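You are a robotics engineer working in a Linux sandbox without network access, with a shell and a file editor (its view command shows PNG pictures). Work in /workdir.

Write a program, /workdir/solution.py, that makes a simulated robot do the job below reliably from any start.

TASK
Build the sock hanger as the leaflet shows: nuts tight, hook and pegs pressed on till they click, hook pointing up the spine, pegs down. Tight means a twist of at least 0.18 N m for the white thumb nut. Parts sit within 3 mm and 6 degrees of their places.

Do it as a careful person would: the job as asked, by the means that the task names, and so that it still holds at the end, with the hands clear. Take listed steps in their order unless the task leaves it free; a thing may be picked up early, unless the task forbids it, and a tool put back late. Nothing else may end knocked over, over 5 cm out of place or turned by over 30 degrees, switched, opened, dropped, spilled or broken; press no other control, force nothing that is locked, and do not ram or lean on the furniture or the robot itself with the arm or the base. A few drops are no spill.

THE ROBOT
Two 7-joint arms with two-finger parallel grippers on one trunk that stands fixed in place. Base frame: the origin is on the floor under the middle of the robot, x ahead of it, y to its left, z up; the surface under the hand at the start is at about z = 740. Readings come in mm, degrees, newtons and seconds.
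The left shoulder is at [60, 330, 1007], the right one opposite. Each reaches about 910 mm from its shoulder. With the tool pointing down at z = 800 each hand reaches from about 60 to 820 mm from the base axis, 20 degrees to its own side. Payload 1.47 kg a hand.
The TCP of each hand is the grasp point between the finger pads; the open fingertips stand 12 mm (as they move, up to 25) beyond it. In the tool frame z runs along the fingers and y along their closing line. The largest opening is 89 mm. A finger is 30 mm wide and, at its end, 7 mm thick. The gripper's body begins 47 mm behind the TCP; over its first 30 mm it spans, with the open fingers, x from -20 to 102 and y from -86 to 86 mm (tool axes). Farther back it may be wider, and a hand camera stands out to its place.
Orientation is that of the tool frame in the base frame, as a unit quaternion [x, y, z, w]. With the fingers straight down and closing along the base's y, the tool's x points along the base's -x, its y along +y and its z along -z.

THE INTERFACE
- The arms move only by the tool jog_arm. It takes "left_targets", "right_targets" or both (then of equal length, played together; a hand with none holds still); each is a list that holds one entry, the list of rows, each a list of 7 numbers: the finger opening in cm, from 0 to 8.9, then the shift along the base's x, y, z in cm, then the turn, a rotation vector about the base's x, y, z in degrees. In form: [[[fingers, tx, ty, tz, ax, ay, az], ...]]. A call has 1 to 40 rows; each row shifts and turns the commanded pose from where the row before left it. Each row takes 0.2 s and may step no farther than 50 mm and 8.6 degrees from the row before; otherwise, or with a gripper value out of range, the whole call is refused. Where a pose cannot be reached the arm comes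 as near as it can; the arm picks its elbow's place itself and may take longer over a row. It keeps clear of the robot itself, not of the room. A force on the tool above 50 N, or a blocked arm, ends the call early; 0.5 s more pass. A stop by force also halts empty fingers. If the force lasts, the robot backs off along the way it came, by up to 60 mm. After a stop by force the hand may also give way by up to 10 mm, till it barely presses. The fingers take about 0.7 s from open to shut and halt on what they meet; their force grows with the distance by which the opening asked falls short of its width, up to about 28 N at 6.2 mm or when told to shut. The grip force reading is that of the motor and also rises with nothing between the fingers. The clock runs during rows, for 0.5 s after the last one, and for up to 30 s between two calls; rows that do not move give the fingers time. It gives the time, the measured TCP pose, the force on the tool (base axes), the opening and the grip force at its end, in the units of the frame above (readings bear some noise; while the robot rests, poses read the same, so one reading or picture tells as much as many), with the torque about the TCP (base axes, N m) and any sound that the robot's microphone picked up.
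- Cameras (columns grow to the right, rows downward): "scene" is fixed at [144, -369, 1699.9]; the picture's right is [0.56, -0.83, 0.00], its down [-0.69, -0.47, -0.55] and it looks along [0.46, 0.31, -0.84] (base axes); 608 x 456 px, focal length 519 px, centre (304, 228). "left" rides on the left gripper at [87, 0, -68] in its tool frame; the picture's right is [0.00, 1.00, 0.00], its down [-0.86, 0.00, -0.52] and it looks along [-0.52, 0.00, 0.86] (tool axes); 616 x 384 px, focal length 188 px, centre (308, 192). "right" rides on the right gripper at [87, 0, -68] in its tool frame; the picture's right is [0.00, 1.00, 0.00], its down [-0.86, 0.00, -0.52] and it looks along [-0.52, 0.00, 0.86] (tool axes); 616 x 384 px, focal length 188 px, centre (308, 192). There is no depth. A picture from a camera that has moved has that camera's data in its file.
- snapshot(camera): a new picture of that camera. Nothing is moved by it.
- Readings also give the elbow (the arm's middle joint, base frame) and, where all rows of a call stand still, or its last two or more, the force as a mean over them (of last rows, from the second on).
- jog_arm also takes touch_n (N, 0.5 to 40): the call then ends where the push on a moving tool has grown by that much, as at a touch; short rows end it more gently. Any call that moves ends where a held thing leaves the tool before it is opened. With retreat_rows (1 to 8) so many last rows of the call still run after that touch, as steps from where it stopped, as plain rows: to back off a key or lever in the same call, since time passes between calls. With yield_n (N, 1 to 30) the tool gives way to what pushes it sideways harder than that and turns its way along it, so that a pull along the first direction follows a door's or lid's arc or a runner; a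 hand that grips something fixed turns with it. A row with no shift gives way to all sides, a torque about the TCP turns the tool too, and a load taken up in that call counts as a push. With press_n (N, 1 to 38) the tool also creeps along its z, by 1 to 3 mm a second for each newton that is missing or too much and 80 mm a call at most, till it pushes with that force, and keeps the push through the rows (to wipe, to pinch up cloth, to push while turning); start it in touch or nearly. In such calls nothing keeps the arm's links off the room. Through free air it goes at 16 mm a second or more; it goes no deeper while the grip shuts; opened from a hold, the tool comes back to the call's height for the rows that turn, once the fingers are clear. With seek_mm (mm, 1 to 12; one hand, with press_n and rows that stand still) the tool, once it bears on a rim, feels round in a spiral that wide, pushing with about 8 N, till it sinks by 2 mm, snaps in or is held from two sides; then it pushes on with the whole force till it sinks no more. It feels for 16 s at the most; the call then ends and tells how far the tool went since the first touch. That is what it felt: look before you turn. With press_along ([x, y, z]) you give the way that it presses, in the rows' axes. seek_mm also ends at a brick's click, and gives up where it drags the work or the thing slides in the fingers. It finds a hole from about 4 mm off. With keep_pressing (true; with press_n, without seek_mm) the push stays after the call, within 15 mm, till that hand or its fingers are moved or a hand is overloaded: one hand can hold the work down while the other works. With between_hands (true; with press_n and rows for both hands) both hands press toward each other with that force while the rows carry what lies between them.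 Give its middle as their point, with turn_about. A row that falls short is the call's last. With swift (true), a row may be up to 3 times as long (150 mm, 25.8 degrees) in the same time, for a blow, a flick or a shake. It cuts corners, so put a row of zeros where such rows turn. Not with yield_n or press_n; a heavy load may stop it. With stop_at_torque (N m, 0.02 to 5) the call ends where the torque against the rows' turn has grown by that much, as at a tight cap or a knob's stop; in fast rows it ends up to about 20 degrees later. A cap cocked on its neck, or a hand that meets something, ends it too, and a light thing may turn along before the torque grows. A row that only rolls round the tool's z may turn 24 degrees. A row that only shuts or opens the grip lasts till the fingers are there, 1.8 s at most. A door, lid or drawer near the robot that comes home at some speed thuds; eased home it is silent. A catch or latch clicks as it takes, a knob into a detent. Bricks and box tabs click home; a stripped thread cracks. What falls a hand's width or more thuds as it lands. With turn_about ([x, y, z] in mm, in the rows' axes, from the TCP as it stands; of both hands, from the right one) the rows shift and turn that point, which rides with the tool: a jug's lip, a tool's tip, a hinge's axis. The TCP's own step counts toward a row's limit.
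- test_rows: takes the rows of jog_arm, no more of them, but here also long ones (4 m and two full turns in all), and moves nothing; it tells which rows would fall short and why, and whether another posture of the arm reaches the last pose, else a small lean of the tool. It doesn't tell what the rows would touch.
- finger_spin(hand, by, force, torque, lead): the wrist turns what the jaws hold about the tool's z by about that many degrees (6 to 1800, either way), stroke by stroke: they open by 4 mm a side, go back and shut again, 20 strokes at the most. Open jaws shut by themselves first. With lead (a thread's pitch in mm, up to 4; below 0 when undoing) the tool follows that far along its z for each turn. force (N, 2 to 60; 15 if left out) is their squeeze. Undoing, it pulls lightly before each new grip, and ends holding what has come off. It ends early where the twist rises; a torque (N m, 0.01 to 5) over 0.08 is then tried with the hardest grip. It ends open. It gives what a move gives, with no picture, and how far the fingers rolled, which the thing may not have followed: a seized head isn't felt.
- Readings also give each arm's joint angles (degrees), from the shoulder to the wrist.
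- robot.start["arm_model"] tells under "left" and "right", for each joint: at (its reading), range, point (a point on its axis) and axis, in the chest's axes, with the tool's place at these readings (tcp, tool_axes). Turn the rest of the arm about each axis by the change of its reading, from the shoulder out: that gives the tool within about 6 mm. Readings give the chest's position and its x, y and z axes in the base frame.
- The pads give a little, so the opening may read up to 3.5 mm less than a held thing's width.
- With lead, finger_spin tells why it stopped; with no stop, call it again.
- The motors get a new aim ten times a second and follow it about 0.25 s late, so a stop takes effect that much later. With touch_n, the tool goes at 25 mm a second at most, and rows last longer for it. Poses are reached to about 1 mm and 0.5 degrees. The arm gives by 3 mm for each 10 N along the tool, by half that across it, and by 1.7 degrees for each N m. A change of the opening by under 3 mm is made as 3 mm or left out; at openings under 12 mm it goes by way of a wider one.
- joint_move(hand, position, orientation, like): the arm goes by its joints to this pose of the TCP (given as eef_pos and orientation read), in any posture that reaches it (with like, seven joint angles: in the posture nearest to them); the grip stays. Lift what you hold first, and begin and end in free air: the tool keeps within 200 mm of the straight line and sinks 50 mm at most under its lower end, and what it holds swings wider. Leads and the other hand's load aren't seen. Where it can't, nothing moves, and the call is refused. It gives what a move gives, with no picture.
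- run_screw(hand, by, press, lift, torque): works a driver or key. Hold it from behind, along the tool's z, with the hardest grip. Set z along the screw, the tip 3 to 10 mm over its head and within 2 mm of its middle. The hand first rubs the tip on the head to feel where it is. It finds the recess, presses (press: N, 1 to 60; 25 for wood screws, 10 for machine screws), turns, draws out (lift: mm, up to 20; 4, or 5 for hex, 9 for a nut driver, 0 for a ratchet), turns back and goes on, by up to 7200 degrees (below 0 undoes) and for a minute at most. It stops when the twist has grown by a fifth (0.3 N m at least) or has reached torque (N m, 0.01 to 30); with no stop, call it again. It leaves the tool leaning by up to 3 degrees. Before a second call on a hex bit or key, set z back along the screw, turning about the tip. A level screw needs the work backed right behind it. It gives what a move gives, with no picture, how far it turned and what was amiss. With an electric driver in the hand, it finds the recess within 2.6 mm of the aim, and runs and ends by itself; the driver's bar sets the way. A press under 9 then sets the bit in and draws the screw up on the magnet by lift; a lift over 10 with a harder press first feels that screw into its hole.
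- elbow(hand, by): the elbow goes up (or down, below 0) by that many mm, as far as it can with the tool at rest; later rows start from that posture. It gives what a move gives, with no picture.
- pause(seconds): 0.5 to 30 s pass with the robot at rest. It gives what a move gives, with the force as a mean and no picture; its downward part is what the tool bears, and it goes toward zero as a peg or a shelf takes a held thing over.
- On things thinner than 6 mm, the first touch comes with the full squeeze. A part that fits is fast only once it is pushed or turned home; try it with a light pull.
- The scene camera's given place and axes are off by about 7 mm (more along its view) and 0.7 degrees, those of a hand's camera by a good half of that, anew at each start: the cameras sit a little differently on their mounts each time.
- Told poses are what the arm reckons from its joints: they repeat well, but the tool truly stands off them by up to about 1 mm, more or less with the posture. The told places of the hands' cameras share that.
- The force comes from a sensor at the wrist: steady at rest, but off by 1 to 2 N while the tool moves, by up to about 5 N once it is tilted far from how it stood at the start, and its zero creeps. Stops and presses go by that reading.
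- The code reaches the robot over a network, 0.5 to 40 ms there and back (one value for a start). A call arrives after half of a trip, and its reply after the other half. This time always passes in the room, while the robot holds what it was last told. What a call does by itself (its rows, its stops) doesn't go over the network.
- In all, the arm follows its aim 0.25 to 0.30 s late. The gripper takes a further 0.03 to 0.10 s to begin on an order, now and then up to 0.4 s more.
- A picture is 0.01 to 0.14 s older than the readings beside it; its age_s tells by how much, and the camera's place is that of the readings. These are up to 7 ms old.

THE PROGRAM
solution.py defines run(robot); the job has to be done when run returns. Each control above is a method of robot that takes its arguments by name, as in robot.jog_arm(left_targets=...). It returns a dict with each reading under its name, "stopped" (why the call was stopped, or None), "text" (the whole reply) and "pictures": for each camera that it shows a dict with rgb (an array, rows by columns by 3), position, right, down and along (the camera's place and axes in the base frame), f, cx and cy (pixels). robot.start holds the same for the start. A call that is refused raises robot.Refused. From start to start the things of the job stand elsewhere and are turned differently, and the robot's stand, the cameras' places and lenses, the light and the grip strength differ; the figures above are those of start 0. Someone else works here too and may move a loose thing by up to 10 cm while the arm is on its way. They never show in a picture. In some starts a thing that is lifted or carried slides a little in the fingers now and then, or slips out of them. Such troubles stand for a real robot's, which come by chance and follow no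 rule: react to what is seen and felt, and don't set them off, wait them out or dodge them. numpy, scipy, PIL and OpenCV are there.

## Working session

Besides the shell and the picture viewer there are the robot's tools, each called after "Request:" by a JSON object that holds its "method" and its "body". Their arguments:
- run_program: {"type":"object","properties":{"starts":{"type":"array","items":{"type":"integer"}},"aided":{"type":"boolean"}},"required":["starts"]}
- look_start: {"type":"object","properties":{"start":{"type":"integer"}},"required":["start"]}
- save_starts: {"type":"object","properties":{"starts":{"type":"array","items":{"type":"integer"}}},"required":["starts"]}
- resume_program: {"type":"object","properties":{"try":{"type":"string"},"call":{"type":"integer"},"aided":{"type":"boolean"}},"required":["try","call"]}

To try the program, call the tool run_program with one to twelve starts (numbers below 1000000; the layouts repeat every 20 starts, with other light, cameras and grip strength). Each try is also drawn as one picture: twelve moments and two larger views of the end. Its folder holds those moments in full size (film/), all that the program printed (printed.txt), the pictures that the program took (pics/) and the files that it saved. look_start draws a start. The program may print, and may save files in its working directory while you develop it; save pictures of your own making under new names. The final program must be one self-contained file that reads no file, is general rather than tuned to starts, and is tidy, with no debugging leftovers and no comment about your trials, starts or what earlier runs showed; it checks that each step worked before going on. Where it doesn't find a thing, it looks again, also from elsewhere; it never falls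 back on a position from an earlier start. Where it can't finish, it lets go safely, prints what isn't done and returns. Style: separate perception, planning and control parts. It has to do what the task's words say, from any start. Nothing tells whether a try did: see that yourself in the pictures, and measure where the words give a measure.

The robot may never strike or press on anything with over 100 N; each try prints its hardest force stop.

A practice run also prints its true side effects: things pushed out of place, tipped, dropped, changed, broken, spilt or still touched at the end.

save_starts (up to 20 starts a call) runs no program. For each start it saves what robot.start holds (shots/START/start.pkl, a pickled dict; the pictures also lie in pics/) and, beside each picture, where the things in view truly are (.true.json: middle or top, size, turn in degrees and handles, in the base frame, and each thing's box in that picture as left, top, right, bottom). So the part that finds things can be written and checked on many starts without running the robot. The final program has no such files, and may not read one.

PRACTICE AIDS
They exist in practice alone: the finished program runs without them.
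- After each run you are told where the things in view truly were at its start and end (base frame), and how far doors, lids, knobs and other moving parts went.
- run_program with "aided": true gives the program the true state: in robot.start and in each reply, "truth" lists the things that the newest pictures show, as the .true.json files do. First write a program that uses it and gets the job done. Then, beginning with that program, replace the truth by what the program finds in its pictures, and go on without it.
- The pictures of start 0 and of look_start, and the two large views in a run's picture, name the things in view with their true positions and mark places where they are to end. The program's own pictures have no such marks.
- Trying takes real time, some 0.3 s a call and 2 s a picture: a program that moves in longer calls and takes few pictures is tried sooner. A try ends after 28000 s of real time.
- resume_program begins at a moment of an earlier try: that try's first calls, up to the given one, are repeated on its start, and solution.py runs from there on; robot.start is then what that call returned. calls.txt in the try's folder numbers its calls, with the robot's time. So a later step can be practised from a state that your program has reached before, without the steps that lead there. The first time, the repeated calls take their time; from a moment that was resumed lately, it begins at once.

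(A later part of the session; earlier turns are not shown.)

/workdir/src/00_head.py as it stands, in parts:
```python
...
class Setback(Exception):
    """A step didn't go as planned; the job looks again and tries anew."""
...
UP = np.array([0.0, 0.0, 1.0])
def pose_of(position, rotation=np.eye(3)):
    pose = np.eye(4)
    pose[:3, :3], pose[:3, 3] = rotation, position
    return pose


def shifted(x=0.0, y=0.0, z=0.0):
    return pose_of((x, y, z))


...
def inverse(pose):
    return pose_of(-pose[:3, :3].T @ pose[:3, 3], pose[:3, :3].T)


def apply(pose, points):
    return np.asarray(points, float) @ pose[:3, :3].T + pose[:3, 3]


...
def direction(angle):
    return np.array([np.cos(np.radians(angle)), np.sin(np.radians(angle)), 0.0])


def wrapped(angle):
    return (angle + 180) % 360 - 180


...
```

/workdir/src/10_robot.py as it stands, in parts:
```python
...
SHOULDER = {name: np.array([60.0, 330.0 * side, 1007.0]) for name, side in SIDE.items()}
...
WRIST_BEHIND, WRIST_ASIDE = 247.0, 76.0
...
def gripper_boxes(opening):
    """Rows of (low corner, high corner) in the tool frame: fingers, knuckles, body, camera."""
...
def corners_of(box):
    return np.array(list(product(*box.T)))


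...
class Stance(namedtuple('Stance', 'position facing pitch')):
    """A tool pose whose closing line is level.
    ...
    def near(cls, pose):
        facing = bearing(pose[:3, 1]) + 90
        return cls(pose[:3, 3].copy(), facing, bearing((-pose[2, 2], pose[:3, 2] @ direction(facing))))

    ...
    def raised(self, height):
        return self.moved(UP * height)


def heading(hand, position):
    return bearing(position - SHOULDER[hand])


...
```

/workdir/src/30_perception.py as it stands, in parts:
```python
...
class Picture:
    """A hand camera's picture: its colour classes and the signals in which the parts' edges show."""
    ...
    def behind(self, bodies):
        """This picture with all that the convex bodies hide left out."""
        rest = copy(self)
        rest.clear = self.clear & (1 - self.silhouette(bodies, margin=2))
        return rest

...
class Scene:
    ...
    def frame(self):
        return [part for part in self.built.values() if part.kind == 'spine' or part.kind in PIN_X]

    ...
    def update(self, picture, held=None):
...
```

```bash
cd /workdir && ls; cat exp.py; ls runs | tail -30; cat t4.py; cat mont.py
```

```text
base.py
dev.py
dimfit.py
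exp.py
fit0.pkl
last.sh
mont.py
pics
rect.py
runs
shots
solution.py
src
start0
t1.py
t2.py
t3.py
t4.py
t5.py
t6.py
v
vis.py
xlib.py
import pickle
def run(robot):
    H={n:Hand(robot,n) for n in SIDE}; log=[]; T={}
    def snap(h,tag):
        r=robot.snapshot(camera=h.name); d=dict(r['pictures'][h.name]); d.update(tag=tag,hand=h.name,tool=h.pose,opening=h.width,truth=r.get('truth'),elbow=h.read('elbow'),joints=h.read('joint angles'))
        log.append(d)
        for t in r.get('truth') or []: T[(t['name'],tuple(np.round(np.array(t.get('centre',(0,0,0)))/8)))]=t
    def go(h,st,tag='',**kw):
        ok=h.move(st,**kw)
        print(tag,h.name,ok,np.round(st.position),round(st.facing),'miss',np.round(h.miss(),1),'roll',round(h.roll),round(wrist_roll(h.name,st)),'elbow',h.read('elbow'),'spare',round(reach_to_spare(h.name,st)),'t',h.reading['t'],h.reading['stopped'] or '')
    park=lambda h: Stance(np.array([330.,330*SIDE[h.name],1000]),0,0)
    for h in H.values():
        go(h,park(h),'park',opening=0); h.call('elbow',hand=h.name,by=100); print('  elbow',h.read('elbow'),h.read('joint angles'),h.reading['t'])
    for h in H.values():
        s=SIDE[h.name]
        for x,y in ((420,380),(420,120),(650,120),(650,380)):
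            go(h,Stance.placing(CAMERA_AT,(x,s*y,1090),0,25),'survey'); snap(h,'survey')
        go(h,park(h))
    for t in T.values():
        if 'board' in t['name'] or 'leaflet' in t['name']: print(t)
    parts=[t for t in T.values() if any(k in t['name'] for k in('peg','bar','nut','hook','spine'))]
    B=[t for t in T.values() if 'board' in t['name']]
    bx=B[0]['centre'][0] if B else 540
    for h in H.values():
        s=SIDE[h.name]
        c=np.array(min([t for t in parts if 'nut' not in t['name']],key=lambda t:gap(t['centre'],(bx-40,170*s)))['centre'],float); c[2]=750
        hd=heading(h.name,c)
        for f,back,z in ((-95,15,150),(0,15,150),(0,90,160),(95,15,150)):
            st=Stance.placing(CAMERA_AT,c+direction(hd+f)*back+UP*z,hd+f,0)
            go(h,st,'calib'); snap(h,'calib')
        odd=[t for t in parts if (t['centre'][1]>60)==(s>0) and (t.get('tilt',0)>1 or ('peg' not in t['name']))]
        for t in sorted(odd,key=lambda t:t['centre'][1]*s):
            c=np.array(t['centre'],float); c[2]=750; hd=heading(h.name,c)
            for pitch,back,z in ((0,15,150),(15,0,165),(30,-30,185),(40,-60,195)):
                st=Stance.placing(CAMERA_AT,c+direction(hd)*back+UP*z,hd,pitch)
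                if reach_to_spare(h.name,st)>15 and apply(st.pose,CAMERA_AT)[0]<bx+190: break
            go(h,st,'close'); snap(h,'close'); log[-1]['target']=t
        go(h,park(h))
    pickle.dump(log,open('log.pkl','wb'))
002_start0
003_start0
004_start0
005_start0
006_start0
007_start0
008_start0
009_start0
010_start0
011_start0
012_start0
013_start0
014_start1
014_start11
014_start13
014_start6
from dev import *
import sys
out=[]; Z={}
for s in (1,6,11,13):
    L=pickle.load(open(f'runs/014_start{s}/log.pkl','rb')); T=truths(L)
    for l in L: l['p']=pic(l)
    P=[l['p'] for l in L if l['tag']=='survey']
    b=Bench(P,750.); sc=Scene(b)
    for p in P: sc.update(p)
    mounts={}
    for h in ('left','right'):
        t=time.time(); C=[l['p'] for l in L if l['tag'] in sys.argv[1:] and l['hand']==h]
        lv=[q for q in sc.loose if q.kind!='nut' and outside(b.board,q.middle)<-12]
        m=calibrate(C,lv)
        if m is None: print('  none'); m=np.zeros(6)
        mounts[h]=m
        print(s,h,m[:3],np.degrees(m[3:]),round(time.time()-t,1),end=' ')
        E=[]
        for l in L:
            if l['tag'] in('calib','close') and l['hand']==h:
                p=pic(l,m)
                for q in sc.loose:
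                    if p.blur(q.middle)<1.5 and p.shows(q)>.9 and err(q,T)[5]<2:
                        f=best_fit(sc._guesses(q,p),[p],LYING); e=err(f,T); E.append(np.r_[e[:4],agreement([f],[p])])
                        z=f.middle[2]; fit([f],[p],UNCALIBRATED); Z.setdefault(q.kind,[]).append((f.middle[2]-z,E[-1][4],agreement([f],[p])))
        E=np.array(E); print('n',len(E),'mean',E.mean(0),'sd',E.std(0)[:4],'min',E[:,4].min().round(2))
    pickle.dump(mounts,open(f'v/mount{s}.pkl','wb'))
for k in Z: print(k,len(Z[k]),np.mean(Z[k],0),np.std(Z[k],0),np.min(Z[k],0))
import pickle,numpy as np,sys,cv2
def mont(ims,cols,out,scale=1,crop=None,gamma=1.0,labels=None):
    T=[]
    for i,im in enumerate(ims):
        if crop: im=im[crop[1]:crop[3],crop[0]:crop[2]]
        if gamma!=1: im=(255*(im/255.)**gamma).astype(np.uint8)
        if scale!=1: im=cv2.resize(im,None,fx=scale,fy=scale,interpolation=cv2.INTER_CUBIC if scale>1 else cv2.INTER_AREA)
        im=np.ascontiguousarray(im).copy()
        if labels: cv2.putText(im,str(labels[i]),(4,14),cv2.FONT_HERSHEY_SIMPLEX,0.5,(255,255,0),1,cv2.LINE_AA)
        T.append(im)
    h=max(t.shape[0] for t in T); w=max(t.shape[1] for t in T)
    rows=(len(T)+cols-1)//cols
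    W=np.zeros((rows*h,cols*w,3),np.uint8)
    for i,t in enumerate(T): W[(i//cols)*h:(i//cols)*h+t.shape[0],(i%cols)*w:(i%cols)*w+t.shape[1]]=t
    cv2.imwrite(out,W[...,::-1])
```

View /workdir/start0/pics/000_scene.png

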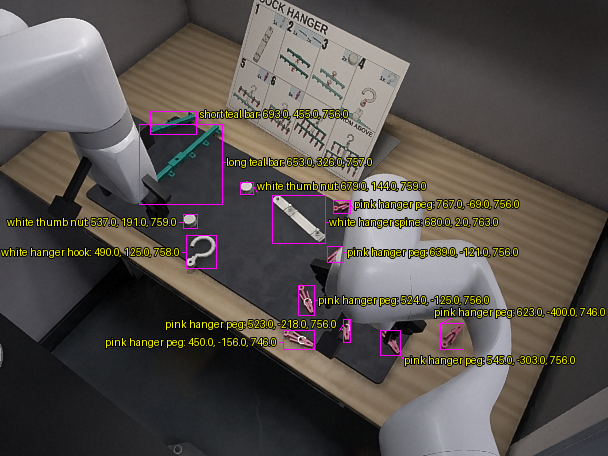

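```bash
cd /workdir && cat xlib.py | head -120; cat last.sh; ls runs/013_start0 runs/014_start1; tail -30 runs/013_start0/calls.txt | cut -c1-220
```

```text
DIM['spine'].update(s1=26.7,s2=-63,rib0=9.3,rib1=12.6,ribz=7.3,py=68.5,pz=16.7,sc=1.6)
DIM['bar'].update(bz=11.8,tz=2.3,py=-15,pr=2.4,pz=12,p0=36,p1=134)
DIM['peg'].update({'er': 6.3, 'hr': 2.4, 'ez0': 2.4, 'ez': 11.2, 'sw': 2.3, 'sz0': 4.5, 'sz': 9.2, 'sy': -26.4, 'hy': -11.8, 'hx0': 6.4, 'hx1': 9.7, 'bz': 11.0, 'ky': -30.8, 'kx0': 3.35, 'my': -37.6, 'mx': 6.1, 'jy': -47.4, 'jx': 5.9, 'ty': -58.0, 'tx': 3.3, 'vy': -36.4})
DIM['hook'].update({'er': 9.07, 'hr': 3.07, 'ez0': 5.8, 'ez': 16.0, 'nw': 4.57, 'ny': 15.9, 'nz': 12.7, 'nz0': 6.5, 'tr': 4.66, 'tz': 4.8, 'cy': 47.7, 'R': 23, 'a0': -89.5, 'a1': 204.5})
DIM['nut'].update(r=13.5,h=16.3,r1=12)
DIM['short']=dict(DIM['bar'],half=114,p0=48,p1=104.3)
SHAPE=dict(spine=Shape('white',spine(DIM['spine'])),long=Shape('teal',bar(DIM['bar'])),short=Shape('teal',bar(DIM['short'],2)),peg=Shape('pink',peg(DIM['peg'])),hook=Shape('white',hook(DIM['hook'])),nut=Shape('white',nut(DIM['nut'])))
CENTRE=dict(spine=(0,0,13.5),long=(0,-6,7),short=(0,-6,7),peg=(0,-25.7,6),hook=(0,33,8),nut=(0,0,9))
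NAME={'white hanger spine':'spine','long teal bar':'long','short teal bar':'short','pink hanger peg':'peg','white hanger hook':'hook','white thumb nut':'nut'}
CAMERR=np.r_[-1.17,0.12,-3.05,np.radians([0.05,-0.08,0.46])]
def tip(g): return 25.3-54.7+np.sqrt(54.7**2-(g/2-9)**2)
def fit(shape,pose,views,reaches=(6,4,3,2,1.5,1.5),sig=(1e3,1e3,1e3,1e3,1e3,1e3)):
    p0=pose.copy(); W=1/np.array(sig,float)**2
    for reach in reaches:
        H=np.diag(W+np.r_[.01,.01,.01,1,1,1]); g=-W*np.r_[pose[:3,3]-p0[:3,3],Rot.from_matrix(pose[:3,:3]@p0[:3,:3].T).as_rotvec()]
        good=tot=0
        for v in views:
            m=match(shape,pose,v,reach)
            if m is None: continue
            w=m['w']*m['px']/(1+(m['off']/(reach*.35))**2)**2
            gw=m['grad']@v.pose[:3,:3].T
            J=np.c_[gw,np.cross(m['P']-pose[:3,3],gw)]
            H+=J.T@(J*w[:,None]); g+=J.T@(w*m['off']); good+=(m['px']*m['w']*(abs(m['off'])<.8)).sum(); tot+=m['px'].sum()
        x=np.linalg.solve(H,g)
        pose=T(pose[:3,3]+x[:3],Rot.from_rotvec(x[3:]).as_matrix()@pose[:3,:3])
    return pose,good/max(tot,1)
FLAT=(1e3,1e3,.02,1e-4,1e-4,1e3)
def ps(P): return np.r_[P[:3,3],Rot.from_matrix(P[:3,:3]).as_euler('xyz',degrees=True)].round(2).tolist()
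def pyaw(P): return np.degrees(np.arctan2(P[1,0],P[0,0]))
def truth_poses(truth,kind):
    return [flat(*t['centre'],t['yaw'])@T(-np.array(CENTRE[kind])) for t in truth if NAME.get(t['name'])==kind]
def finger_mask(v,tool,g):
    m=np.ones(v.lum.shape,np.uint8); z=tip(g)
    for k in (-1,1):
        for (y0,y1,z0,z1) in ((g/2-.5,g/2+7.5,z-42,z+.5),(g/2+2,g/2+13,z-50,z-18),(g/2,g/2+40,z-80,z-38)):
            uv=v.project(apply(tool,box(-16,16,k*y0,k*y1,z0,z1)[0]))[0]
            cv2.fillConvexPoly(m,cv2.convexHull(uv.round().astype(np.int32)),0)
    m[334:]=0
    return cv2.erode(m,np.ones((3,3),np.uint8))
class X(Bot):
    def tool(s,h): p,R=s.pose(h); return T(p,R)
    def look(s,h,tag=''):
        v=View(s.snap(h,tag)); v.pose=v.told@twist(CAMERR); v.tool=s.tool(h)
        v.mask=finger_mask(v,v.tool,s.last[h+'_gripper_width']); return v
    def ov(s,items,v,tag):
        s.n+=1; cv2.imwrite(f'ov{s.n:02d}_{tag}.png',overlay(items,v,-500,25)[...,::-1])
    def up(s,h,dz=60): 
        p,R=s.cmd[h]; r=s.go(h,p+[0,0,dz],R,step=30,swift=False); s.still(h,1)
        if np.linalg.norm(s.pose(h)[0]-s.cmd[h][0])>1.3: print('resync',(s.pose(h)[0]-s.cmd[h][0]).round(1)); s.cmd[h]=s.pose(h)
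        return r
    def exact(s,h,p,R):
        s.still(h,1)
        e=s.pose(h)[0]-p
        if np.linalg.norm(e)>1: print('   off',e.round(1))
    def locate(s,h,kind,guess,yaw,sig=FLAT,dist=130):
        c=apply(guess,np.array(CENTRE[kind],float))
        s.view(h,c,dist,yaw,0,25)
        v=s.look(h,kind); P,q=fit(SHAPE[kind],guess,[v],sig=sig)
        print('locate',kind,ps(P),round(q,2)); s.ov([(SHAPE[kind],P)],v,kind)
        return P
    def grasp(s,h,P,local,yaw,opening,width):
        g=apply(P,np.array(local,float))+[0,0,max(tip(width),tip(opening))]
        s.goy(h,g+[0,0,30],yaw,grip=opening)
        s.exact(h,g+[0,0,30],down(yaw))
        r=s.go(h,g,down(yaw),step=5,touch_n=6); show(r,h,'down')
        r=s.still(h,1,grip=0); show(r,h,'shut')
        rel=np.linalg.inv(s.tool(h))@P
        r=s.up(h,45); show(r,h,'lifted')
        return rel
    def inhand(s,h,kind,rel):
        v=s.look(h,'held '+kind); P,q=fit(SHAPE[kind],v.tool@rel,[v],reaches=(4,3,2,1.5,1.5),sig=(3,3,.05,.001,.001,.1))
        new=np.linalg.inv(v.tool)@P
        print('inhand',kind,ps(rel),'->',ps(new),round(q,2)); s.ov([(SHAPE[kind],P)],v,'held'+kind)
        return new
    def over(s,h,rel,P,dz):
        G=P@np.linalg.inv(rel); y=yaw_of(G[:3,:3]); R=down(y)
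        p=P[:3,3]-R@rel[:3,3]+[0,0,dz]
        s.goy(h,p,y); s.exact(h,p,R); return p,R
    def put(s,h,rel,P,opening):
        s.over(h,rel,P,45); p,R=s.over(h,rel,P,4)
        r=s.go(h,p-[0,0,6],R,step=1.5,touch_n=3); show(r,h,'put')
        s.still(h,1,grip=opening); s.up(h,50)
    def down_trace(s,h,n,dz,tag,**kw):
        for i in range(n):
            r=s.jog(h,[[s.grip[h]/10,0,0,-dz/10,0,0,0]],**kw); show(r,h,tag)
            if r['stopped'] or r[h+'_ft_force'][2]>32: break
def show(r, h, tag=''):
    known=[k for k in r if k.startswith(('left_','right_','chest','left joints','right joints')) or k in('t','text','stopped','pictures','truth')]
    print(tag, 't', r['t'], 'pos', r[h+'_eef_pos'], 'F', r[h+'_ft_force'], 'T', r[h+'_torque'], 'w', r[h+'_gripper_width'], 'g', r[h+'_grasp_force'], (r['stopped'] or '')[:75], {k:v for k,v in r.items() if k not in known} or '')
def tr(b,h,names):
    l=b.look(h); t=b.log[-1]['truth']
    print('   truth',[(NAME.get(x['name']),x['centre'],x['yaw'],x.get('tilt')) for x in t if NAME.get(x['name']) in names])
d=$(ls -d runs/* | tail -1); echo $d; cat $d/printed.txt; tail -1 $d/calls.txt; python3 -c "
from mont import *
import glob
F=sorted(glob.glob('$d/ov*.png'))
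if F: mont([cv2.imread(f)[...,::-1] for f in F],4,'v/a.png',labels=[f.split('/')[-1] for f in F])
"
runs/013_start0:
calls.txt
film
film.png
log.pkl
ov01_peg.png
ov02_heldpeg.png
ov03_peg.png
ov04_peg.png
ov05_heldpeg.png
ov06_peg.png
ov07_peg.png
pics
printed.txt
solution.py

runs/014_start1:
calls.txt
film
film.png
log.pkl
pics
printed.txt
solution.py
194 240.5 s jog_arm
195 240.5 s snapshot
196 241.5 s jog_arm
197 242.2 s jog_arm
198 242.2 s snapshot
199 249.5 s jog_arm
200 250.4 s jog_arm
201 251.3 s jog_arm
202 252.0 s jog_arm
203 253.1 s jog_arm
204 253.8 s jog_arm
205 254.6 s jog_arm
206 255.7 s jog_arm
207 256.8 s jog_arm
208 257.9 s jog_arm
209 259.0 s jog_arm
210 259.9 s jog_arm
211 260.6 s jog_arm
212 261.8 s jog_arm
213 261.8 s snapshot
214 262.7 s jog_arm
215 263.4 s jog_arm
216 264.3 s jog_arm
217 265.2 s jog_arm
218 266.1 s jog_arm
219 267.1 s jog_arm
220 268.0 s jog_arm
221 268.7 s jog_arm
222 269.6 s jog_arm
223 269.6 s snapshot
```

```bash
cd /workdir && awk '/^def run/{p=1} p' runs/013_start0/solution.py; cut -c1-200 runs/013_start0/printed.txt | tail -45
```

```text
def run(robot):
    b = X(robot); h='left'; b.grip[h]=0
    b.still(h,1,grip=40); b.up(h,60)
    B=flat(566,46,750,-91)
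    for guess,pin,off in ((flat(524,-125,750,-34),85,(0,1.2,0)),(flat(639,-121,750,84),36,(1.8,-1,0))):
        P=b.locate(h,'peg',guess@T((0,25.7,0)),200,dist=120)
        rel=b.grasp(h,P,(0,-13,1.5),pyaw(P)-90,32,19)
        rel=b.inhand(h,'peg',rel)
        G=B@T((pin,-15,0))
        b.over(h,rel,T((-60,0,0))@G,35)
        v=b.look(h,'bar'); B,q=fit(SHAPE['long'],B,[v],sig=FLAT); print('bar',ps(B),q)
        G=B@T((pin,-15,0))
        p,R=b.over(h,rel,T(off)@G,12); b.look(h,'over')
        r=b.still(h,5,press_n=5,seek_mm=3); show(r,h,'seek'+str((apply(b.tool(h),rel[:3,3])-G[:3,3]).round(1)))
        G=T(np.r_[(apply(b.tool(h),rel[:3,3])-G[:3,3])[:2],0])@G
        press(b,h,G,.35,[6,5,5,5,5,5,5,4])
        P=b.locate(h,'peg',G,180,dist=120); pegtruth(b,G)
    rel=b.grasp(h,P,(0,-40,1.5),pyaw(P)-90,26,12) if 0 else None
    g=apply(P,np.array([0,-45,2+25.3])); y=pyaw(P)-90
    b.goy(h,g+[0,0,30],y,grip=22); b.goy(h,g,y)
    for i in range(4):
        r=b.jog(h,[[2.2,0,.3,0,0,0,0],[2.2]+[0]*6]); show(r,h,'side')
    b.up(h,50); b.locate(h,'peg',G,180,dist=120); pegtruth(b,G)
    b.save()
resync [-2.2  1.  -4.6]
locate peg [537.69, -104.2, 750.0, -0.0, -0.0, -34.29] 0.96
down t 196.2 pos [530.7, -114.9, 777.4] F [-0.2, 0.0, 0.0] T [0.01, -0.03, -0.01] w 31.9 g 0.1  
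shut t 197.1 pos [530.7, -115.0, 777.4] F [-0.1, -0.1, 0.0] T [0.02, -0.03, -0.02] w 18.9 g 27.6  
lifted t 198.2 pos [530.7, -114.7, 822.5] F [0.3, -0.2, -0.1] T [0.03, 0.04, 0.0] w 18.9 g 27.6  
inhand peg [12.98, -0.19, 27.34, -179.75, 0.26, 89.98] -> [13.91, -0.39, 27.34, -179.75, 0.27, 89.2] 0.54
bar [565.43, 45.14, 750.0, -0.0, -0.0, -91.11] 0.7090314722074901
seek[ 1.5 -0.2  1.2] t 207.1 pos [536.2, -39.7, 778.5] F [0.3, -0.2, 0.9] T [0.01, 0.05, -0.01] w 18.9 g 28.1 stopped in row 5 (left hand): it sank and bears again, or is held from two  {'the left too
press[-0.4  0.3 -2.6] t 212.8 pos [540.9, -39.3, 787.7] F [0.0, -0.6, 4.3] T [0.07, -0.02, -0.01] w 0.0 g 22.1  
press[-0.5  0.3 -2.8] t 214.0 pos [540.8, -39.3, 787.5] F [-0.6, 0.2, 10.6] T [0.07, -0.02, 0.0] w 0.0 g 22.4  
press[-0.6  0.4 -3. ] t 215.1 pos [540.7, -39.2, 787.3] F [-0.4, 0.4, 16.6] T [0.05, -0.07, 0.01] w 0.0 g 22.1  
press[-0.6  0.4 -3.1] t 216.2 pos [540.7, -39.2, 787.2] F [-2.8, 2.1, 24.1] T [0.12, 0.04, -0.01] w 0.0 g 22.1  
press[-0.7  0.3 -3. ] t 217.3 pos [540.6, -39.3, 787.3] F [-3.0, 2.8, 30.1] T [0.12, 0.11, -0.04] w 0.0 g 21.6  
press[-0.7  0.3 -3.5] t 218.4 pos [540.6, -39.3, 786.8] F [-4.9, 4.2, 36.0] T [0.12, 0.13, -0.04] w 0.0 g 22.2  {'heard': 'snap'}
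back [-0.3  0.  -0.2]
locate peg [548.13, -39.32, 750.0, -0.0, -0.0, -91.5] 0.91
  truth [([523.0, -38.0, 756.0], -92.0, 0)]
locate peg [612.45, -119.02, 750.0, -0.0, 0.0, 84.27] 0.91
   off [0.4 1.  0.3]
down t 231.8 pos [626.6, -120.3, 777.4] F [0.3, 0.0, 0.4] T [0.0, 0.05, 0.0] w 31.9 g 0.0  
shut t 232.7 pos [626.5, -120.3, 777.4] F [0.3, -0.1, 0.3] T [0.0, 0.05, -0.01] w 18.9 g 27.5  
lifted t 233.8 pos [625.0, -119.6, 822.0] F [0.3, 0.1, 0.2] T [-0.01, 0.05, 0.0] w 18.9 g 28.1  
inhand peg [14.21, -0.22, 27.34, -179.78, -0.24, 90.11] -> [14.36, -0.91, 27.34, -179.78, -0.24, 89.21] 0.56
go err left [475.   9. 812.] 178.0942444616601 [ 1.7 -1.   1. ] 0.1 [68.5, 26.6, -33.1, 113.8, 20.1, 45.4, 22.0]
   off [ 1.9 -1.   0.8]
bar [564.31, 45.29, 750.0, -0.0, -0.0, -90.85] 0.7434379378596516
go err left [536.   8. 789.] 178.36230267739458 [ 2.2 -1.2  0.4] 0.3 [59.4, 37.3, -29.5, 100.9, 24.0, 48.1, 17.1]
   off [ 1.8 -0.7  0.4]
seek[ 0.9 -3.8  0.7] t 249.5 pos [535.6, 5.3, 778.2] F [-0.1, -0.1, 2.2] T [0.02, -0.04, 0.0] w 18.9 g 27.8 stopped in row 5 (left hand): it sank and bears again, or is held from two  {'the left tool 
press[ 0.1  0.5 -2.5] t 255.7 pos [540.8, 6.4, 787.8] F [-0.1, 0.4, 6.8] T [0.02, 0.02, 0.0] w 0.0 g 22.3  
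press[-0.   0.5 -2.7] t 256.8 pos [540.7, 6.4, 787.6] F [0.5, 0.0, 11.7] T [0.01, -0.05, 0.01] w 0.0 g 21.9  
press[ 0.2  0.5 -2.9] t 257.9 pos [540.9, 6.4, 787.4] F [-1.2, 0.1, 18.4] T [0.0, -0.07, 0.0] w 0.0 g 22.1  
press[ 0.2  0.6 -3.5] t 259.0 pos [540.9, 6.5, 786.8] F [-3.7, 1.7, 26.0] T [0.07, -0.1, 0.0] w 0.0 g 21.6  {'heard': 'snap'}
back [ 0.2 -0.2  0.2]
locate peg [547.02, 5.67, 750.0, -0.0, -0.0, -90.03] 0.93
  truth [([557.0, 42.0, 757.0], -91.0, 0), ([522.0, 6.0, 756.0], -90.0, 0)]
side t 264.3 pos [502.7, 9.0, 777.3] F [0.2, -0.2, 0.1] T [0.02, 0.02, 0.0] w 22.0 g 0.0  
side t 265.2 pos [502.3, 11.2, 777.1] F [0.3, -0.4, -0.1] T [0.03, 0.04, 0.0] w 22.0 g 0.3  
side t 266.1 pos [502.2, 15.2, 777.1] F [0.5, -0.2, -0.1] T [0.01, 0.08, -0.01] w 22.0 g 0.4  
side t 267.1 pos [502.0, 17.5, 777.0] F [0.2, -0.2, -0.2] T [0.0, 0.04, -0.01] w 22.0 g 0.1  
locate peg [549.55, 4.25, 750.0, -0.0, -0.0, -94.53] 0.2
  truth [([558.0, 48.0, 757.0], -94.0, 0), ([521.0, 14.0, 756.0], -93.0, 0)]
```

```bash
cd /workdir && for r in 009 010 011 012; do echo == $r; awk '/^def run/{p=1} p' runs/${r}_start0/solution.py | cut -c1-210 | head -50; done | head -150
```

```text
== 009
def run(robot):
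    b = X(robot); h='left'; b.grip[h]=0
    tr(b,h,('nut','spine'))
    for i in range(6):
        r=b.last=robot.finger_spin(hand=h,by=360,force=15,torque=0.25,lead=1.5)
        show(r,h,'spin'); print(r['left_orientation'],r['left_joint angles'])
        if i==0: print(r['text'])
        tr(b,h,('nut','spine'))
        if 'twist' in r['text']: print(r['text'][-400:])
    b.save()
== 010
def run(robot):
    b = X(robot); h='left'; b.grip[h]=0
    g='right'
    R=down(89,-25)
    corner=np.array([15,0,25.3])
    p=np.array([563.6,46-138,762])-R@corner
    b.goy(g,p+[0,0,150],89,-25,grip=0)
    b.goy(g,p+[0,0,6],89,-25)
    r=b.still(g,5,press_n=10,keep_pressing=True); show(r,g,'hold')
    tr(b,h,('nut','spine'))
    for i in range(3):
        r=b.last=robot.finger_spin(hand=h,by=1080,force=15,torque=0.25,lead=1.25)
        show(r,h,'spin'); show(r,g,'   holder'); print(r['text'][-200:])
        tr(b,h,('nut','spine'))
        if r['fingers rolled']<1070: break
    b.save()
== 011
def run(robot):
    b = X(robot); h='left'; b.grip[h]=0
    b.still(h,1,grip=40); b.up(h,60)
    P=b.locate(h,'peg',flat(524,-125,750,-34)@T((0,25.7,0)),180,dist=120)
    rel=b.grasp(h,P,(0,-13,1.5),pyaw(P)-90,32,19)
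    rel=b.inhand(h,'peg',rel)
    B=flat(566,46,750,-91)
    G=B@T((85,-15,0))
    b.over(h,rel,T((-60,0,0))@G,25)
    v=b.look(h,'bar'); B,q=fit(SHAPE['long'],B,[v],sig=FLAT); print('bar',ps(B),q); b.ov([(SHAPE['long'],B)],v,'bar')
    G=B@T((85,-15,0))
    p,R=b.over(h,rel,G,12)
    v=b.look(h,'over'); b.ov([(SHAPE['long'],B),(SHAPE['peg'],v.tool@rel)],v,'over')
    for i in range(14):
        r=b.jog(h,[[0,0,0,-.15,0,0,0],[0]*7]); show(r,h,str((apply(b.tool(h),rel[:3,3])-G[:3,3]).round(1)))
        if r['stopped'] or r[h+'_ft_force'][2]>30: break
    v=b.look(h,'pressed'); b.ov([(SHAPE['long'],B),(SHAPE['peg'],v.tool@rel)],v,'pressed')
    b.still(h,1,grip=30); b.up(h,50)
    b.locate(h,'peg',G,180,dist=120); print([(t['centre'],t['yaw'],t.get('tilt')) for t in b.log[-1]['truth'] if 'peg' in t['name'] or 'long' in t['name']])
    b.save()
== 012
def run(robot):
    b = X(robot); h='left'; b.grip[h]=0
    b.still(h,1,grip=40); b.up(h,60)
    P=b.locate(h,'peg',flat(524,-125,750,-34)@T((0,25.7,0)),180,dist=120)
    rel=b.grasp(h,P,(0,-13,1.5),pyaw(P)-90,32,19)
    rel=b.inhand(h,'peg',rel)
    B=flat(566,46,750,-91)
    G=B@T((85,-15,0))
    b.over(h,rel,T((-60,0,0))@G,25)
    v=b.look(h,'bar'); B,q=fit(SHAPE['long'],B,[v],sig=FLAT); print('bar',ps(B),q)
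    G=B@T((85,-15,0))
    for dx,dy in ((1.2,0),(-1.2,0),(0,1.2),(0,-1.2),(2,0),(0,2),(0,0)):
        p,R=b.over(h,rel,T((dx,dy,0))@G,13)
        a=(apply(b.tool(h),rel[:3,3])-G[:3,3]).round(1)
        r=b.go(h,p-[0,0,9],R,step=1.5,touch_n=2.5)
        print((dx,dy),a,'hole at',(apply(b.tool(h),rel[:3,3])-G[:3,3]).round(1),r[h+'_ft_force'])
        if dx or dy: b.go(h,p,R,step=5)
    for f in (12,18,24,30,38):
        r=b.still(h,5,press_n=f); show(r,h,str(f)+str((apply(b.tool(h),rel[:3,3])-G[:3,3]).round(1)))
        if 'click' in r['text']: print(r['text'][-300:]); break
    v=b.look(h,'pressed'); b.ov([(SHAPE['long'],B),(SHAPE['peg'],v.tool@rel)],v,'pressed')
    b.still(h,1,grip=30); b.up(h,50)
    b.locate(h,'peg',G,180,dist=120); pegtruth(b,G)
    P=b.locate(h,'hook',flat(533,286,750,-80)@T((0,-33,0)),180,dist=140)
    rel=b.grasp(h,P,(0,0,6),pyaw(P)-90,34,18)
    rel=b.inhand(h,'hook',rel)
    S=flat(629,45,750,-90.5)
    G=S@T((0,68.5,0))
    b.over(h,rel,T((-60,0,0))@G,45)
    v=b.look(h,'spine'); B,q=fit(SHAPE['short'],S@T((0,26.7,0)),[v],sig=FLAT); print('short',ps(B),q); b.ov([(SHAPE['short'],B)],v,'bar')
    G=B@T((0,68.5-26.7,0))
    p,R=b.over(h,rel,G,14)
    v=b.look(h,'over'); b.ov([(SHAPE['spine'],B@T((0,-26.7,0))),(SHAPE['hook'],v.tool@rel)],v,'over')
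    for i in range(8):
        r=b.jog(h,[[0,0,0,-.2,0,0,0],[0]*7]); show(r,h,str((apply(b.tool(h),rel[:3,3])-G[:3,3]).round(1)))
        if r['stopped'] or r[h+'_ft_force'][2]>3: break
    r=b.still(h,5,press_n=8,seek_mm=3); show(r,h,'seek'+str((apply(b.tool(h),rel[:3,3])-G[:3,3]).round(1)))
    for f in (12,18,24,30,38):
        r=b.still(h,5,press_n=f); show(r,h,str(f)+str((apply(b.tool(h),rel[:3,3])-G[:3,3]).round(1)))
        if 'click' in r['text']: print(r['text'][-300:]); break
    b.still(h,1,grip=30); b.up(h,50)
    b.locate(h,'hook',G,180,dist=140); pegtruth(b,G)
    b.save()
```

```bash
cd /workdir && awk '/^def press/{p=1} /^def run/{p=0} p' runs/013_start0/solution.py; cut -c1-180 runs/012_start0/printed.txt | tail -32; cut -c1-260 runs/010_start0/printed.txt | head -20; awk '/^def run/{p=1} p' runs/008_start0/solution.py | cut -c1-200; cut -c1-200 runs/008_start0/printed.txt | tail -30
```

```text
def press(b,h,G,slant,steps):
    p,R=b.cmd[h]
    b.still(h,1,grip=28); b.up(h,18); b.still(h,1,grip=0)
    p=apply(G,np.array([0,-9,15+25.3])); b.go(h,p,R); b.still(h,1)
    a=np.radians(heading(h,p)); d=np.array([-slant*np.cos(a),-slant*np.sin(a),-1])
    for s in steps:
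        r=b.jog(h,[[0,*(d*s/20),0,0,0]]*2+[[0]*7]); show(r,h,'press'+str((b.pose(h)[0]-p).round(1)))
        if r.get('heard') or r['stopped'] or r[h+'_ft_force'][2]>40: break
    b.go(h,p+[0,0,10],R,step=20); b.still(h,1); print('back',(b.pose(h)[0]-b.cmd[h][0]).round(1))
12[ 1.1 -0.6  1.1] t 229.9 pos [536.3, -39.8, 777.7] F [-3.5, 2.7, 11.7] T [0.07, 0.12, -0.01] w 18.9 g 27.7  
18[ 1.8 -1.5  1.1] t 231.4 pos [537.0, -40.7, 777.7] F [-6.0, 4.4, 19.1] T [0.11, 0.17, 0.01] w 18.9 g 28.0  
24[ 3.3 -2.5  0.8] t 232.9 pos [538.4, -41.6, 777.4] F [-5.1, 4.7, 23.6] T [0.1, 0.13, 0.0] w 18.9 g 27.5  
30[ 4.  -2.7 -0.9] t 234.4 pos [539.1, -41.8, 775.7] F [-8.0, 6.6, 29.9] T [0.24, 0.27, 0.01] w 18.9 g 28.0  
38[ 4.1 -2.8 -1. ] t 235.9 pos [539.3, -41.9, 775.6] F [-8.7, 8.0, 36.2] T [0.4, 0.5, 0.01] w 18.9 g 27.9  
resync [ -3.7   2.6 -24.5]
locate peg [549.02, -40.33, 750.0, -0.0, -0.0, -93.15] 0.08
  truth [([528.0, -42.0, 757.0], -91.0, 2)]
locate hook [500.42, 279.58, 750.0, 0.0, -0.0, -79.59] 0.93
down t 246.1 pos [500.4, 279.5, 780.7] F [0.3, -0.1, 0.2] T [0.02, 0.05, -0.01] w 33.5 g 0.0  
shut t 247.2 pos [500.4, 279.5, 780.6] F [0.3, -0.2, 0.2] T [0.02, 0.05, -0.01] w 18.0 g 27.8  
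lifted t 248.2 pos [500.1, 279.5, 826.0] F [0.2, -0.3, -0.2] T [0.04, 0.04, -0.01] w 18.0 g 27.5  
inhand hook [-0.02, -0.08, 30.6, 179.89, -0.01, 89.92] -> [0.33, 0.64, 30.61, 179.88, -0.02, 89.1] 0.75
   off [-0.8  0.6 -0.9]
short [654.84, 43.15, 750.0, -0.0, 0.0, -90.25] 0.721348902333692
[ 0.   0.3 11.8] t 255.7 pos [696.3, 43.9, 792.4] F [0.2, -0.1, 0.2] T [0.01, 0.02, -0.01] w 18.0 g 28.2  
[-0.1  0.2 10. ] t 256.6 pos [696.2, 43.8, 790.6] F [0.6, -0.2, 0.0] T [0.03, 0.09, 0.0] w 18.0 g 28.7  
[0.  0.3 7.3] t 257.5 pos [696.3, 43.9, 787.9] F [0.4, -0.1, 0.2] T [0.0, 0.05, -0.01] w 18.0 g 28.2  
[0.  0.2 5.5] t 258.4 pos [696.3, 43.8, 786.1] F [0.2, -0.1, -0.1] T [0.0, 0.04, 0.0] w 18.0 g 27.5  
[0.1 0.1 3.2] t 259.4 pos [696.4, 43.7, 783.8] F [0.2, -0.1, 0.2] T [0.01, 0.03, 0.0] w 18.0 g 27.5  
[0.  0.2 1.9] t 260.3 pos [696.3, 43.8, 782.5] F [-0.3, -0.2, 0.6] T [0.01, -0.02, 0.0] w 18.0 g 28.0  
[ 0.3 -0.   1.9] t 261.2 pos [696.5, 43.6, 782.5] F [-0.9, 0.1, 2.9] T [0.04, 0.01, 0.0] w 18.0 g 27.6  
[ 1.  -0.2  1.7] t 262.1 pos [697.2, 43.4, 782.3] F [-1.5, 0.4, 5.4] T [0.07, 0.08, 0.0] w 18.0 g 27.8  
seek[ 1.5 -3.5  1.6] t 278.8 pos [697.4, 40.0, 782.2] F [0.7, 2.0, 8.1] T [0.07, 0.09, 0.0] w 18.0 g 28.0  {'the left tool went since the first touch': [0.3, -3.3, -0.1]}
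12[ 1.9 -4.2  1.5] t 280.3 pos [697.7, 39.5, 782.1] F [-0.9, 2.2, 11.6] T [0.1, 0.15, -0.01] w 18.0 g 27.9  
18[ 2.9 -4.8  1.3] t 281.8 pos [698.5, 38.9, 781.9] F [-1.6, 2.9, 17.4] T [0.14, 0.14, -0.01] w 18.0 g 27.7  
24[ 3.4 -5.3  1.1] t 283.4 pos [698.9, 38.5, 781.7] F [-3.9, 3.5, 23.2] T [0.14, 0.15, -0.01] w 18.0 g 28.3  
30[ 4.2 -5.9  1. ] t 284.9 pos [699.7, 37.9, 781.6] F [-6.7, 4.3, 29.1] T [0.2, 0.25, 0.0] w 18.0 g 28.0  
38[ 5.2 -6.5  0.2] t 286.4 pos [700.8, 37.4, 780.8] F [-6.9, 5.0, 36.9] T [0.27, 0.65, -0.03] w 18.0 g 28.1  {'heard': 'snap'}
resync [ -6.8   2.  -32.7]
locate hook [696.89, 43.08, 750.0, -0.0, 0.0, -90.69] 0.11
  truth [([654.0, 38.0, 757.0], -91.0, 0), ([735.0, 38.0, 758.0], -90.0, 0)]
hold t 192.9 pos [565.7, -84.4, 790.8] F [-2.5, -4.1, 9.3] T [-0.16, 0.16, 0.03] w 0.0 g 21.7  
   truth [('spine', [628.0, 46.0, 763.0], -91.0, 0), ('nut', [566.0, 46.0, 780.0], 128.0, 0), ('nut', [593.0, 216.0, 759.0], -106.0, 0)]
spin t 254.4 pos [567.2, 47.9, 799.0] F [0.2, -0.1, 0.4] T [0.01, 0.03, -0.01] w 41.9 g 0.1  {'fingers rolled': 1080.0, 'strokes': 7}
   holder t 254.4 pos [567.1, -82.5, 790.8] F [-1.2, -2.1, 9.9] T [-0.09, 0.14, 0.05] w 0.0 g 22.0  {'fingers rolled': 1080.0, 'strokes': 7}
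3.8, 38.1, 34.4, 79.9]
right_elbow: [236.0, -276.1, 1241.1]
chest position: [-0.4, 0.1, 1006.9]
chest axes: [[1.0, 0.0, 0.0002], [0.0, 1.0, 0.0], [-0.0002, 0.0, 1.0]]
fingers rolled: 1080.0
strokes: 7
   truth [('spine', [629.0, 45.0, 763.0], -93.0, 0), ('nut', [567.0, 48.0, 777.0], 122.0, 0), ('nut', [593.0, 216.0, 759.0], -106.0, 0)]
spin t 332.7 pos [567.3, 48.8, 797.8] F [0.3, -0.1, 0.1] T [0.01, 0.04, 0.0] w 41.9 g 0.0 the twist at the wrist rose to the torque asked for {'fingers rolled': 1048.0, 'strokes': 8}
   holder t 332.7 pos [567.6, -81.6, 790.6] F [0.1, -0.6, 10.4] T [-0.04, 0.1, 0.07] w 0.0 g 22.2 the twist at the wrist rose to the torque asked for {'fingers rolled': 1048.0, 'strokes': 8}
hest position: [-0.4, 0.1, 1006.9]
chest axes: [[1.0, 0.0, 0.0002], [0.0, 1.0, 0.0], [-0.0002, 0.0, 1.0]]
fingers rolled: 1048.0
strokes: 8
stopped: the twist at the wrist rose to the torque asked for
   truth [('spine', [630.0, 49.0, 764.0], -91.0, 0), ('nut', [568.0, 50.0, 773.0], 134.0, 0), ('nut', [593.0, 216.0, 759.0], -106.0, 0)]
def run(robot):
    b = X(robot); h='left'; b.grip[h]=32
    S=flat(625.29,44.27,750,-90.8)
    b.up(h,40)
    P=flat(693,455,750,148)@T((0,6,0))
    b.view(h,P[:3,3],170,180,0,20); b.look(h,'short')
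    P=b.locate(h,'short',P,230,dist=150)
    b.view(h,P[:3,3],150,70,0,20); b.look(h,'short')
    P=b.locate(h,'short',P,148,dist=150)
    rel=b.grasp(h,P,(0,0,8),pyaw(P),40,18)
    rel=b.inhand(h,'short',rel)
    b.up(h,40)
    G=S@T((0,26.7,0))
    p,R=b.over(h,rel,G,60); b.look(h,'over')
    p,R=b.over(h,rel,G,24)
    r=b.still(h,5,press_n=6,seek_mm=4); show(r,h,'seek')
    print('hole at',(apply(b.tool(h),rel[:3,3])-G[:3,3]).round(2))
    b.still(h,1,grip=32); b.up(h,60)
    b.locate(h,'short',G,180,dist=150)
    N=b.locate(h,'nut',flat(679,144,750,0),180)
    rel=b.grasp(h,N,(0,0,5),180,45,27)
    rel=b.inhand(h,'nut',rel)
    G=S@T((0,-63,0))@flat(0,0,0,90.8)
    p,R=b.over(h,rel,G,45); b.look(h,'over')
    p,R=b.over(h,rel,G,29)
    r=b.still(h,5,press_n=6,seek_mm=4); show(r,h,'seek')
    print('hole at',(apply(b.tool(h),rel[:3,3])-G[:3,3]).round(2))
    b.look(h,'on')
    b.save()
locate short [688.88, 450.33, 750.0, 0.0, -0.0, 146.99] 0.37
go err left [709. 505. 829.] 70 [ 0.8 -0.9  2.1] 0.4 [-21.1, 49.1, 9.8, 67.6, -8.1, 63.8, -121.5]
go err left [632. 493. 838.] 148 [ 0.2 -1.   1.8] 0.2 [-12.5, 31.5, -4.0, 95.5, 2.6, 53.0, -49.6]
locate short [688.62, 449.57, 750.0, 0.0, -0.0, 147.25] 0.56
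   off [ 0.4 -0.6  1.4]
down t 137.7 pos [688.3, 449.5, 784.9] F [-0.1, 0.3, 0.5] T [-0.03, -0.01, 0.0] w 39.7 g 0.0  
shut t 138.8 pos [688.3, 449.5, 785.0] F [0.0, 0.2, 0.8] T [0.01, 0.0, 0.0] w 18.0 g 27.8  
resync [ 0.4 -0.6  1.3]
lifted t 139.7 pos [688.5, 449.1, 828.8] F [-0.1, 0.3, -0.6] T [-0.05, 0.0, 0.0] w 18.0 g 27.9  
inhand short [0.17, -0.21, 35.0, -179.97, 0.11, 179.98] -> [0.26, 0.43, 34.99, -179.97, 0.1, -179.3] 0.2
go err left [652.  44. 845.] -90.10402944399345 [1.  1.6 0.8] 0.2 [38.3, 45.7, -19.2, 72.8, 15.2, 64.0, 107.5]
   off [0.8 1.  0.4]
go err left [652.  44. 809.] -90.10402944399345 [1.3 0.1 2.7] 0.4 [38.1, 48.3, -18.4, 74.1, 15.9, 60.1, 107.0]
   off [0.8 0.5 1.5]
seek t 153.0 pos [653.5, 44.5, 785.4] F [-0.5, 0.3, 1.8] T [-0.01, 0.0, 0.0] w 18.0 g 27.6 stopped in row 5 (left hand): it sank and bears again, or is held from two  {'the left tool went since the fi
hole at [ 1.89 -0.08  0.41]
locate short [652.89, 42.34, 750.0, -0.0, -0.0, -90.68] 0.68
locate nut [678.81, 143.43, 750.0, -0.0, 0.0, -3.41] 0.76
down t 163.5 pos [679.7, 143.4, 779.5] F [0.2, -0.1, 0.0] T [0.02, 0.03, 0.0] w 44.3 g 0.1  
shut t 164.6 pos [679.6, 143.4, 779.6] F [0.2, -0.2, 0.1] T [0.02, 0.03, 0.0] w 27.9 g 28.3  
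lifted t 165.5 pos [679.1, 143.8, 825.1] F [-0.2, 0.0, -0.2] T [0.0, -0.02, -0.02] w 27.9 g 28.3  
inhand nut [-0.73, 0.03, 29.6, 179.89, 0.12, 3.29] -> [-3.54, 0.82, 29.59, 179.89, 0.12, 3.31] 0.43
   off [0.6 0.8 0.3]
   off [ 0.9  0.3 -0.3]
seek t 187.2 pos [566.3, 45.4, 800.8] F [1.4, -1.0, 4.8] T [0.01, -0.01, 0.02] w 27.9 g 27.9  {'the left tool went since the first touch': [-0.7, -0.4, -4.7]}
hole at [ 0.51 -0.53 21.2 ]
```

```bash
cd /workdir && df -h . | tail -1 && du -sh runs && ls runs/014_start1/pics | head -5 && cat > src/50_control.py <<'EOF'


# ======================================================================================================
# Control
# ======================================================================================================

HARDEST_PRESS = 45.0            # N
NUT_TORQUE, NUT_LEAD = 0.25, 1.25


class Link:
    """The robot, its latest readings, and how many clicks it has heard."""

    def __init__(self, robot):
        self.robot, self.readings, self.clicks = robot, dict(robot.start), 0

    def call(self, control, **arguments):
        """Runs a control and returns why it was stopped, or None."""
        try:
            reply = getattr(self.robot, control)(**arguments)
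        except self.robot.Refused as refusal:
            raise Setback(f'the robot refused a call ({refusal})') from refusal
        self.readings.update(reply)
        self.clicks += any(sound in str(reply.get('heard')) for sound in ('snap', 'click'))
        return reply['stopped']


class Hand:
    """One arm with its gripper and camera. Each move starts from the measured pose, so errors don't add up."""

    def __init__(self, link, name):
        self.link, self.name = link, name
        model = link.readings['arm_model'][name]
        self.roll_sign = -np.sign(np.dot(model['axis'][6], np.array(model['tool_axes'])[2]))
        self.opening = min(self.width, 89.0)
        self.mount = np.zeros(6)        # how the camera sits off its told place
        self.hold = None

    def read(self, quantity):
        return self.link.readings[f'{self.name}_{quantity}']

    @property
    def pose(self):
        return pose_of(self.read('eef_pos'), Rotation.from_quat(self.read('orientation')).as_matrix())

    @property
    def stance(self):
        return Stance.near(self.pose)

    @property
    def width(self):
        return self.read('gripper_width')

    @property
    def push(self):
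        return self.read('ft_force')[2]

    @property
    def load(self):
        """The part between the fingers, in the base frame."""
        return self.hold.held.at(self.pose @ self.hold.held.pose) if self.hold else None

    @property
    def has_its_load(self):
        return self.hold is not None and -4 < self.width - self.hold.grip.width < 3

    def picture(self):
        self.link.call('snapshot', camera=self.name)
        fingers = [apply(self.pose, corners_of(box)) for box in gripper_boxes(self.width)[:8]]
        return Picture(self.link.readings['pictures'][self.name], self.mount).behind(fingers)

    def row(self, shift=(0, 0, 0), turn=(0, 0, 0)):
        return [float(value) for value in (self.opening / 10, *np.divide(shift, 10), *turn)]

    def jog(self, rows, **options):
        """Plays the rows and returns why they were stopped, or None."""
        for first in range(0, len(rows), 40):
            if stopped := self.link.call('jog_arm', **{f'{self.name}_targets': [rows[first:first + 40]]}, **options):
                return stopped
        return None

    def rows_through(self, stances, step=45.0):
        """Straight rows through the stances, rolling the way round that the last joint allows."""
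        rows, pose, roll = [], self.pose, self.roll_sign * self.read('joint angles')[6]
        for goal in stances:
            start = Stance.near(pose)
            swing = heading(self.name, goal.position) - heading(self.name, start.position)
            turn = wrapped(goal.facing - start.facing)
            turn = min((turn - 360, turn, turn + 360), key=lambda angle: abs(roll + angle - swing))
            roll += turn - swing
            shift, lean = goal.position - start.position, goal.pitch - start.pitch
            count = int(np.ceil(max(np.linalg.norm(shift) / step, np.hypot(turn, lean) / 8, 1)))
            for share in np.arange(1, count + 1) / count:
                ahead = Stance(start.position + share * shift, start.facing + share * turn,
                               start.pitch + share * lean).pose
                spin = Rotation.from_matrix(ahead[:3, :3] @ pose[:3, :3].T).as_rotvec(degrees=True)
                rows.append(self.row(ahead[:3, 3] - pose[:3, 3], spin * min(1, 8.5 / (np.linalg.norm(spin) + 1e-9))))
                pose = ahead
        return rows

    def is_at(self, stance, within, askew=2.0):
        error = inverse(stance.pose) @ self.pose
        return (np.linalg.norm(error[:3, 3]) <= within
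                and np.degrees(Rotation.from_matrix(error[:3, :3]).magnitude()) <= askew)

    def move(self, *stances, within=3.0):
        """Goes through free air, and makes up for what it misses of the last stance."""
        for way in (stances, stances[-1:], stances[-1:]):
            if stopped := self.jog(self.rows_through(way) + [self.row()]):
                raise Setback(f'the {self.name} hand was {stopped}')
            if self.is_at(stances[-1], within):
                return
        if not self.is_at(stances[-1], within + 4, askew=4):
            raise Setback(f'the {self.name} hand falls short')

    def rise(self, height):
        self.move(self.stance.raised(height))

    def keep_elbow_up(self):
        """Brings the elbow back over the line from shoulder to wrist, where the arm is nimblest."""
        sideways = direction(heading(self.name, apply(self.pose, (0, 0, -WRIST_BEHIND))) + 90)
        if abs((self.read('elbow') - SHOULDER[self.name]) @ sideways) > 70:
            self.link.call('elbow', hand=self.name, by=100)

    def set_fingers(self, opening):
        self.opening = opening
        self.jog([self.row()])

    def feel_toward(self, goal, force=2.5, step=1.5):
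        """Goes slowly until the tool touches something; returns how far above the goal it ends."""
        self.jog(self.rows_through([goal], step), touch_n=force)
        return self.pose[2, 3] - goal.position[2]

    def grasp(self, hold):
        """Takes a part from just above it and lifts it a little."""
        self.opening = hold.opening
        self.move(hold.stance.raised(22), within=2)
        if self.feel_toward(hold.stance, force=4, step=4) > 3:
            raise Setback('the fingers met something on their way down')
        offset = apply(inverse(self.pose), hold.stance.position) * (1, 0, 1)
        self.hold = hold._replace(held=hold.held.at(shifted(*offset) @ hold.held.pose))
        self.set_fingers(0)
        if not self.has_its_load:
            self.let_go()
            raise Setback('the fingers did not close on the part')
        self.rise(20)

    def let_go(self):
        hold, self.hold = self.hold, None
        self.set_fingers(hold.opening)

    def set_down(self, stance):
        """Lowers the held part from just above the stance until it bears; returns how far above the stance."""
        self.move(stance.raised(7))
        return self.feel_toward(stance.raised(-3)) - 3

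    def slip_on(self, goal, fit):
        """Lowers the held part over its pin, feeling round for the hole if need be; tells whether it is on."""
        self.move(goal.raised(fit.entry + 3), within=1.5)
        self.feel_toward(goal.raised(fit.rest - 3))
        if self.pose[2, 3] > goal.position[2] + fit.rest + 3:
            self.jog([self.row()] * 5, press_n=5, seek_mm=4)
        return self.pose[2, 3] < goal.position[2] + fit.rest + 3

    def click_home(self, stance):
        """Presses down harder and harder until it clicks; tells whether it did."""
        self.move(stance.raised(4), within=1.5)
        way = -UP - 0.35 * direction(heading(self.name, stance.position))      # a pressing arm gives way outward
        clicks, zero, depth, stopped = self.link.clicks, self.push, 0.0, None
        while self.link.clicks == clicks and not stopped and self.push - zero < HARDEST_PRESS - 1.5 and depth < 50:
            step = min(6.0, (HARDEST_PRESS - self.push + zero) / 1.6)
            stopped = self.jog([self.row(way * step / 2)] * 2 + [self.row()])
            depth += step
        if not stopped:
            self.jog([self.row(-way * depth / 3)] * 3)
        self.move(stance.raised(20))
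        return self.link.clicks > clicks

    def hold_down(self, stance):
        """Pins the work to the board until the hand's next move."""
        self.move(stance.raised(6))
        self.jog([self.row()] * 5, press_n=10, keep_pressing=True)
        if abs(self.pose[2, 3] - stance.position[2]) > 5:
            raise Setback('the finger missed the bar that it is to hold')

    def screw_down(self):
        """Spins the nut between the fingers; returns the angle after which it was tight, or None."""
        self.hold, angle = None, 0.0
        for _ in range(4):
            stopped = self.link.call('finger_spin', hand=self.name, by=1080, force=15, torque=NUT_TORQUE, lead=NUT_LEAD)
            self.opening = self.width
            angle += self.link.readings['fingers rolled']
            if stopped:
                return angle if 'torque asked' in stopped else None
        return None
EOF
```

```text
/dev/vda        252G  1.8G   80G   3% /
298M	runs
000_left.json
000_left.png
000_right.json
000_right.png
000_scene.json
```

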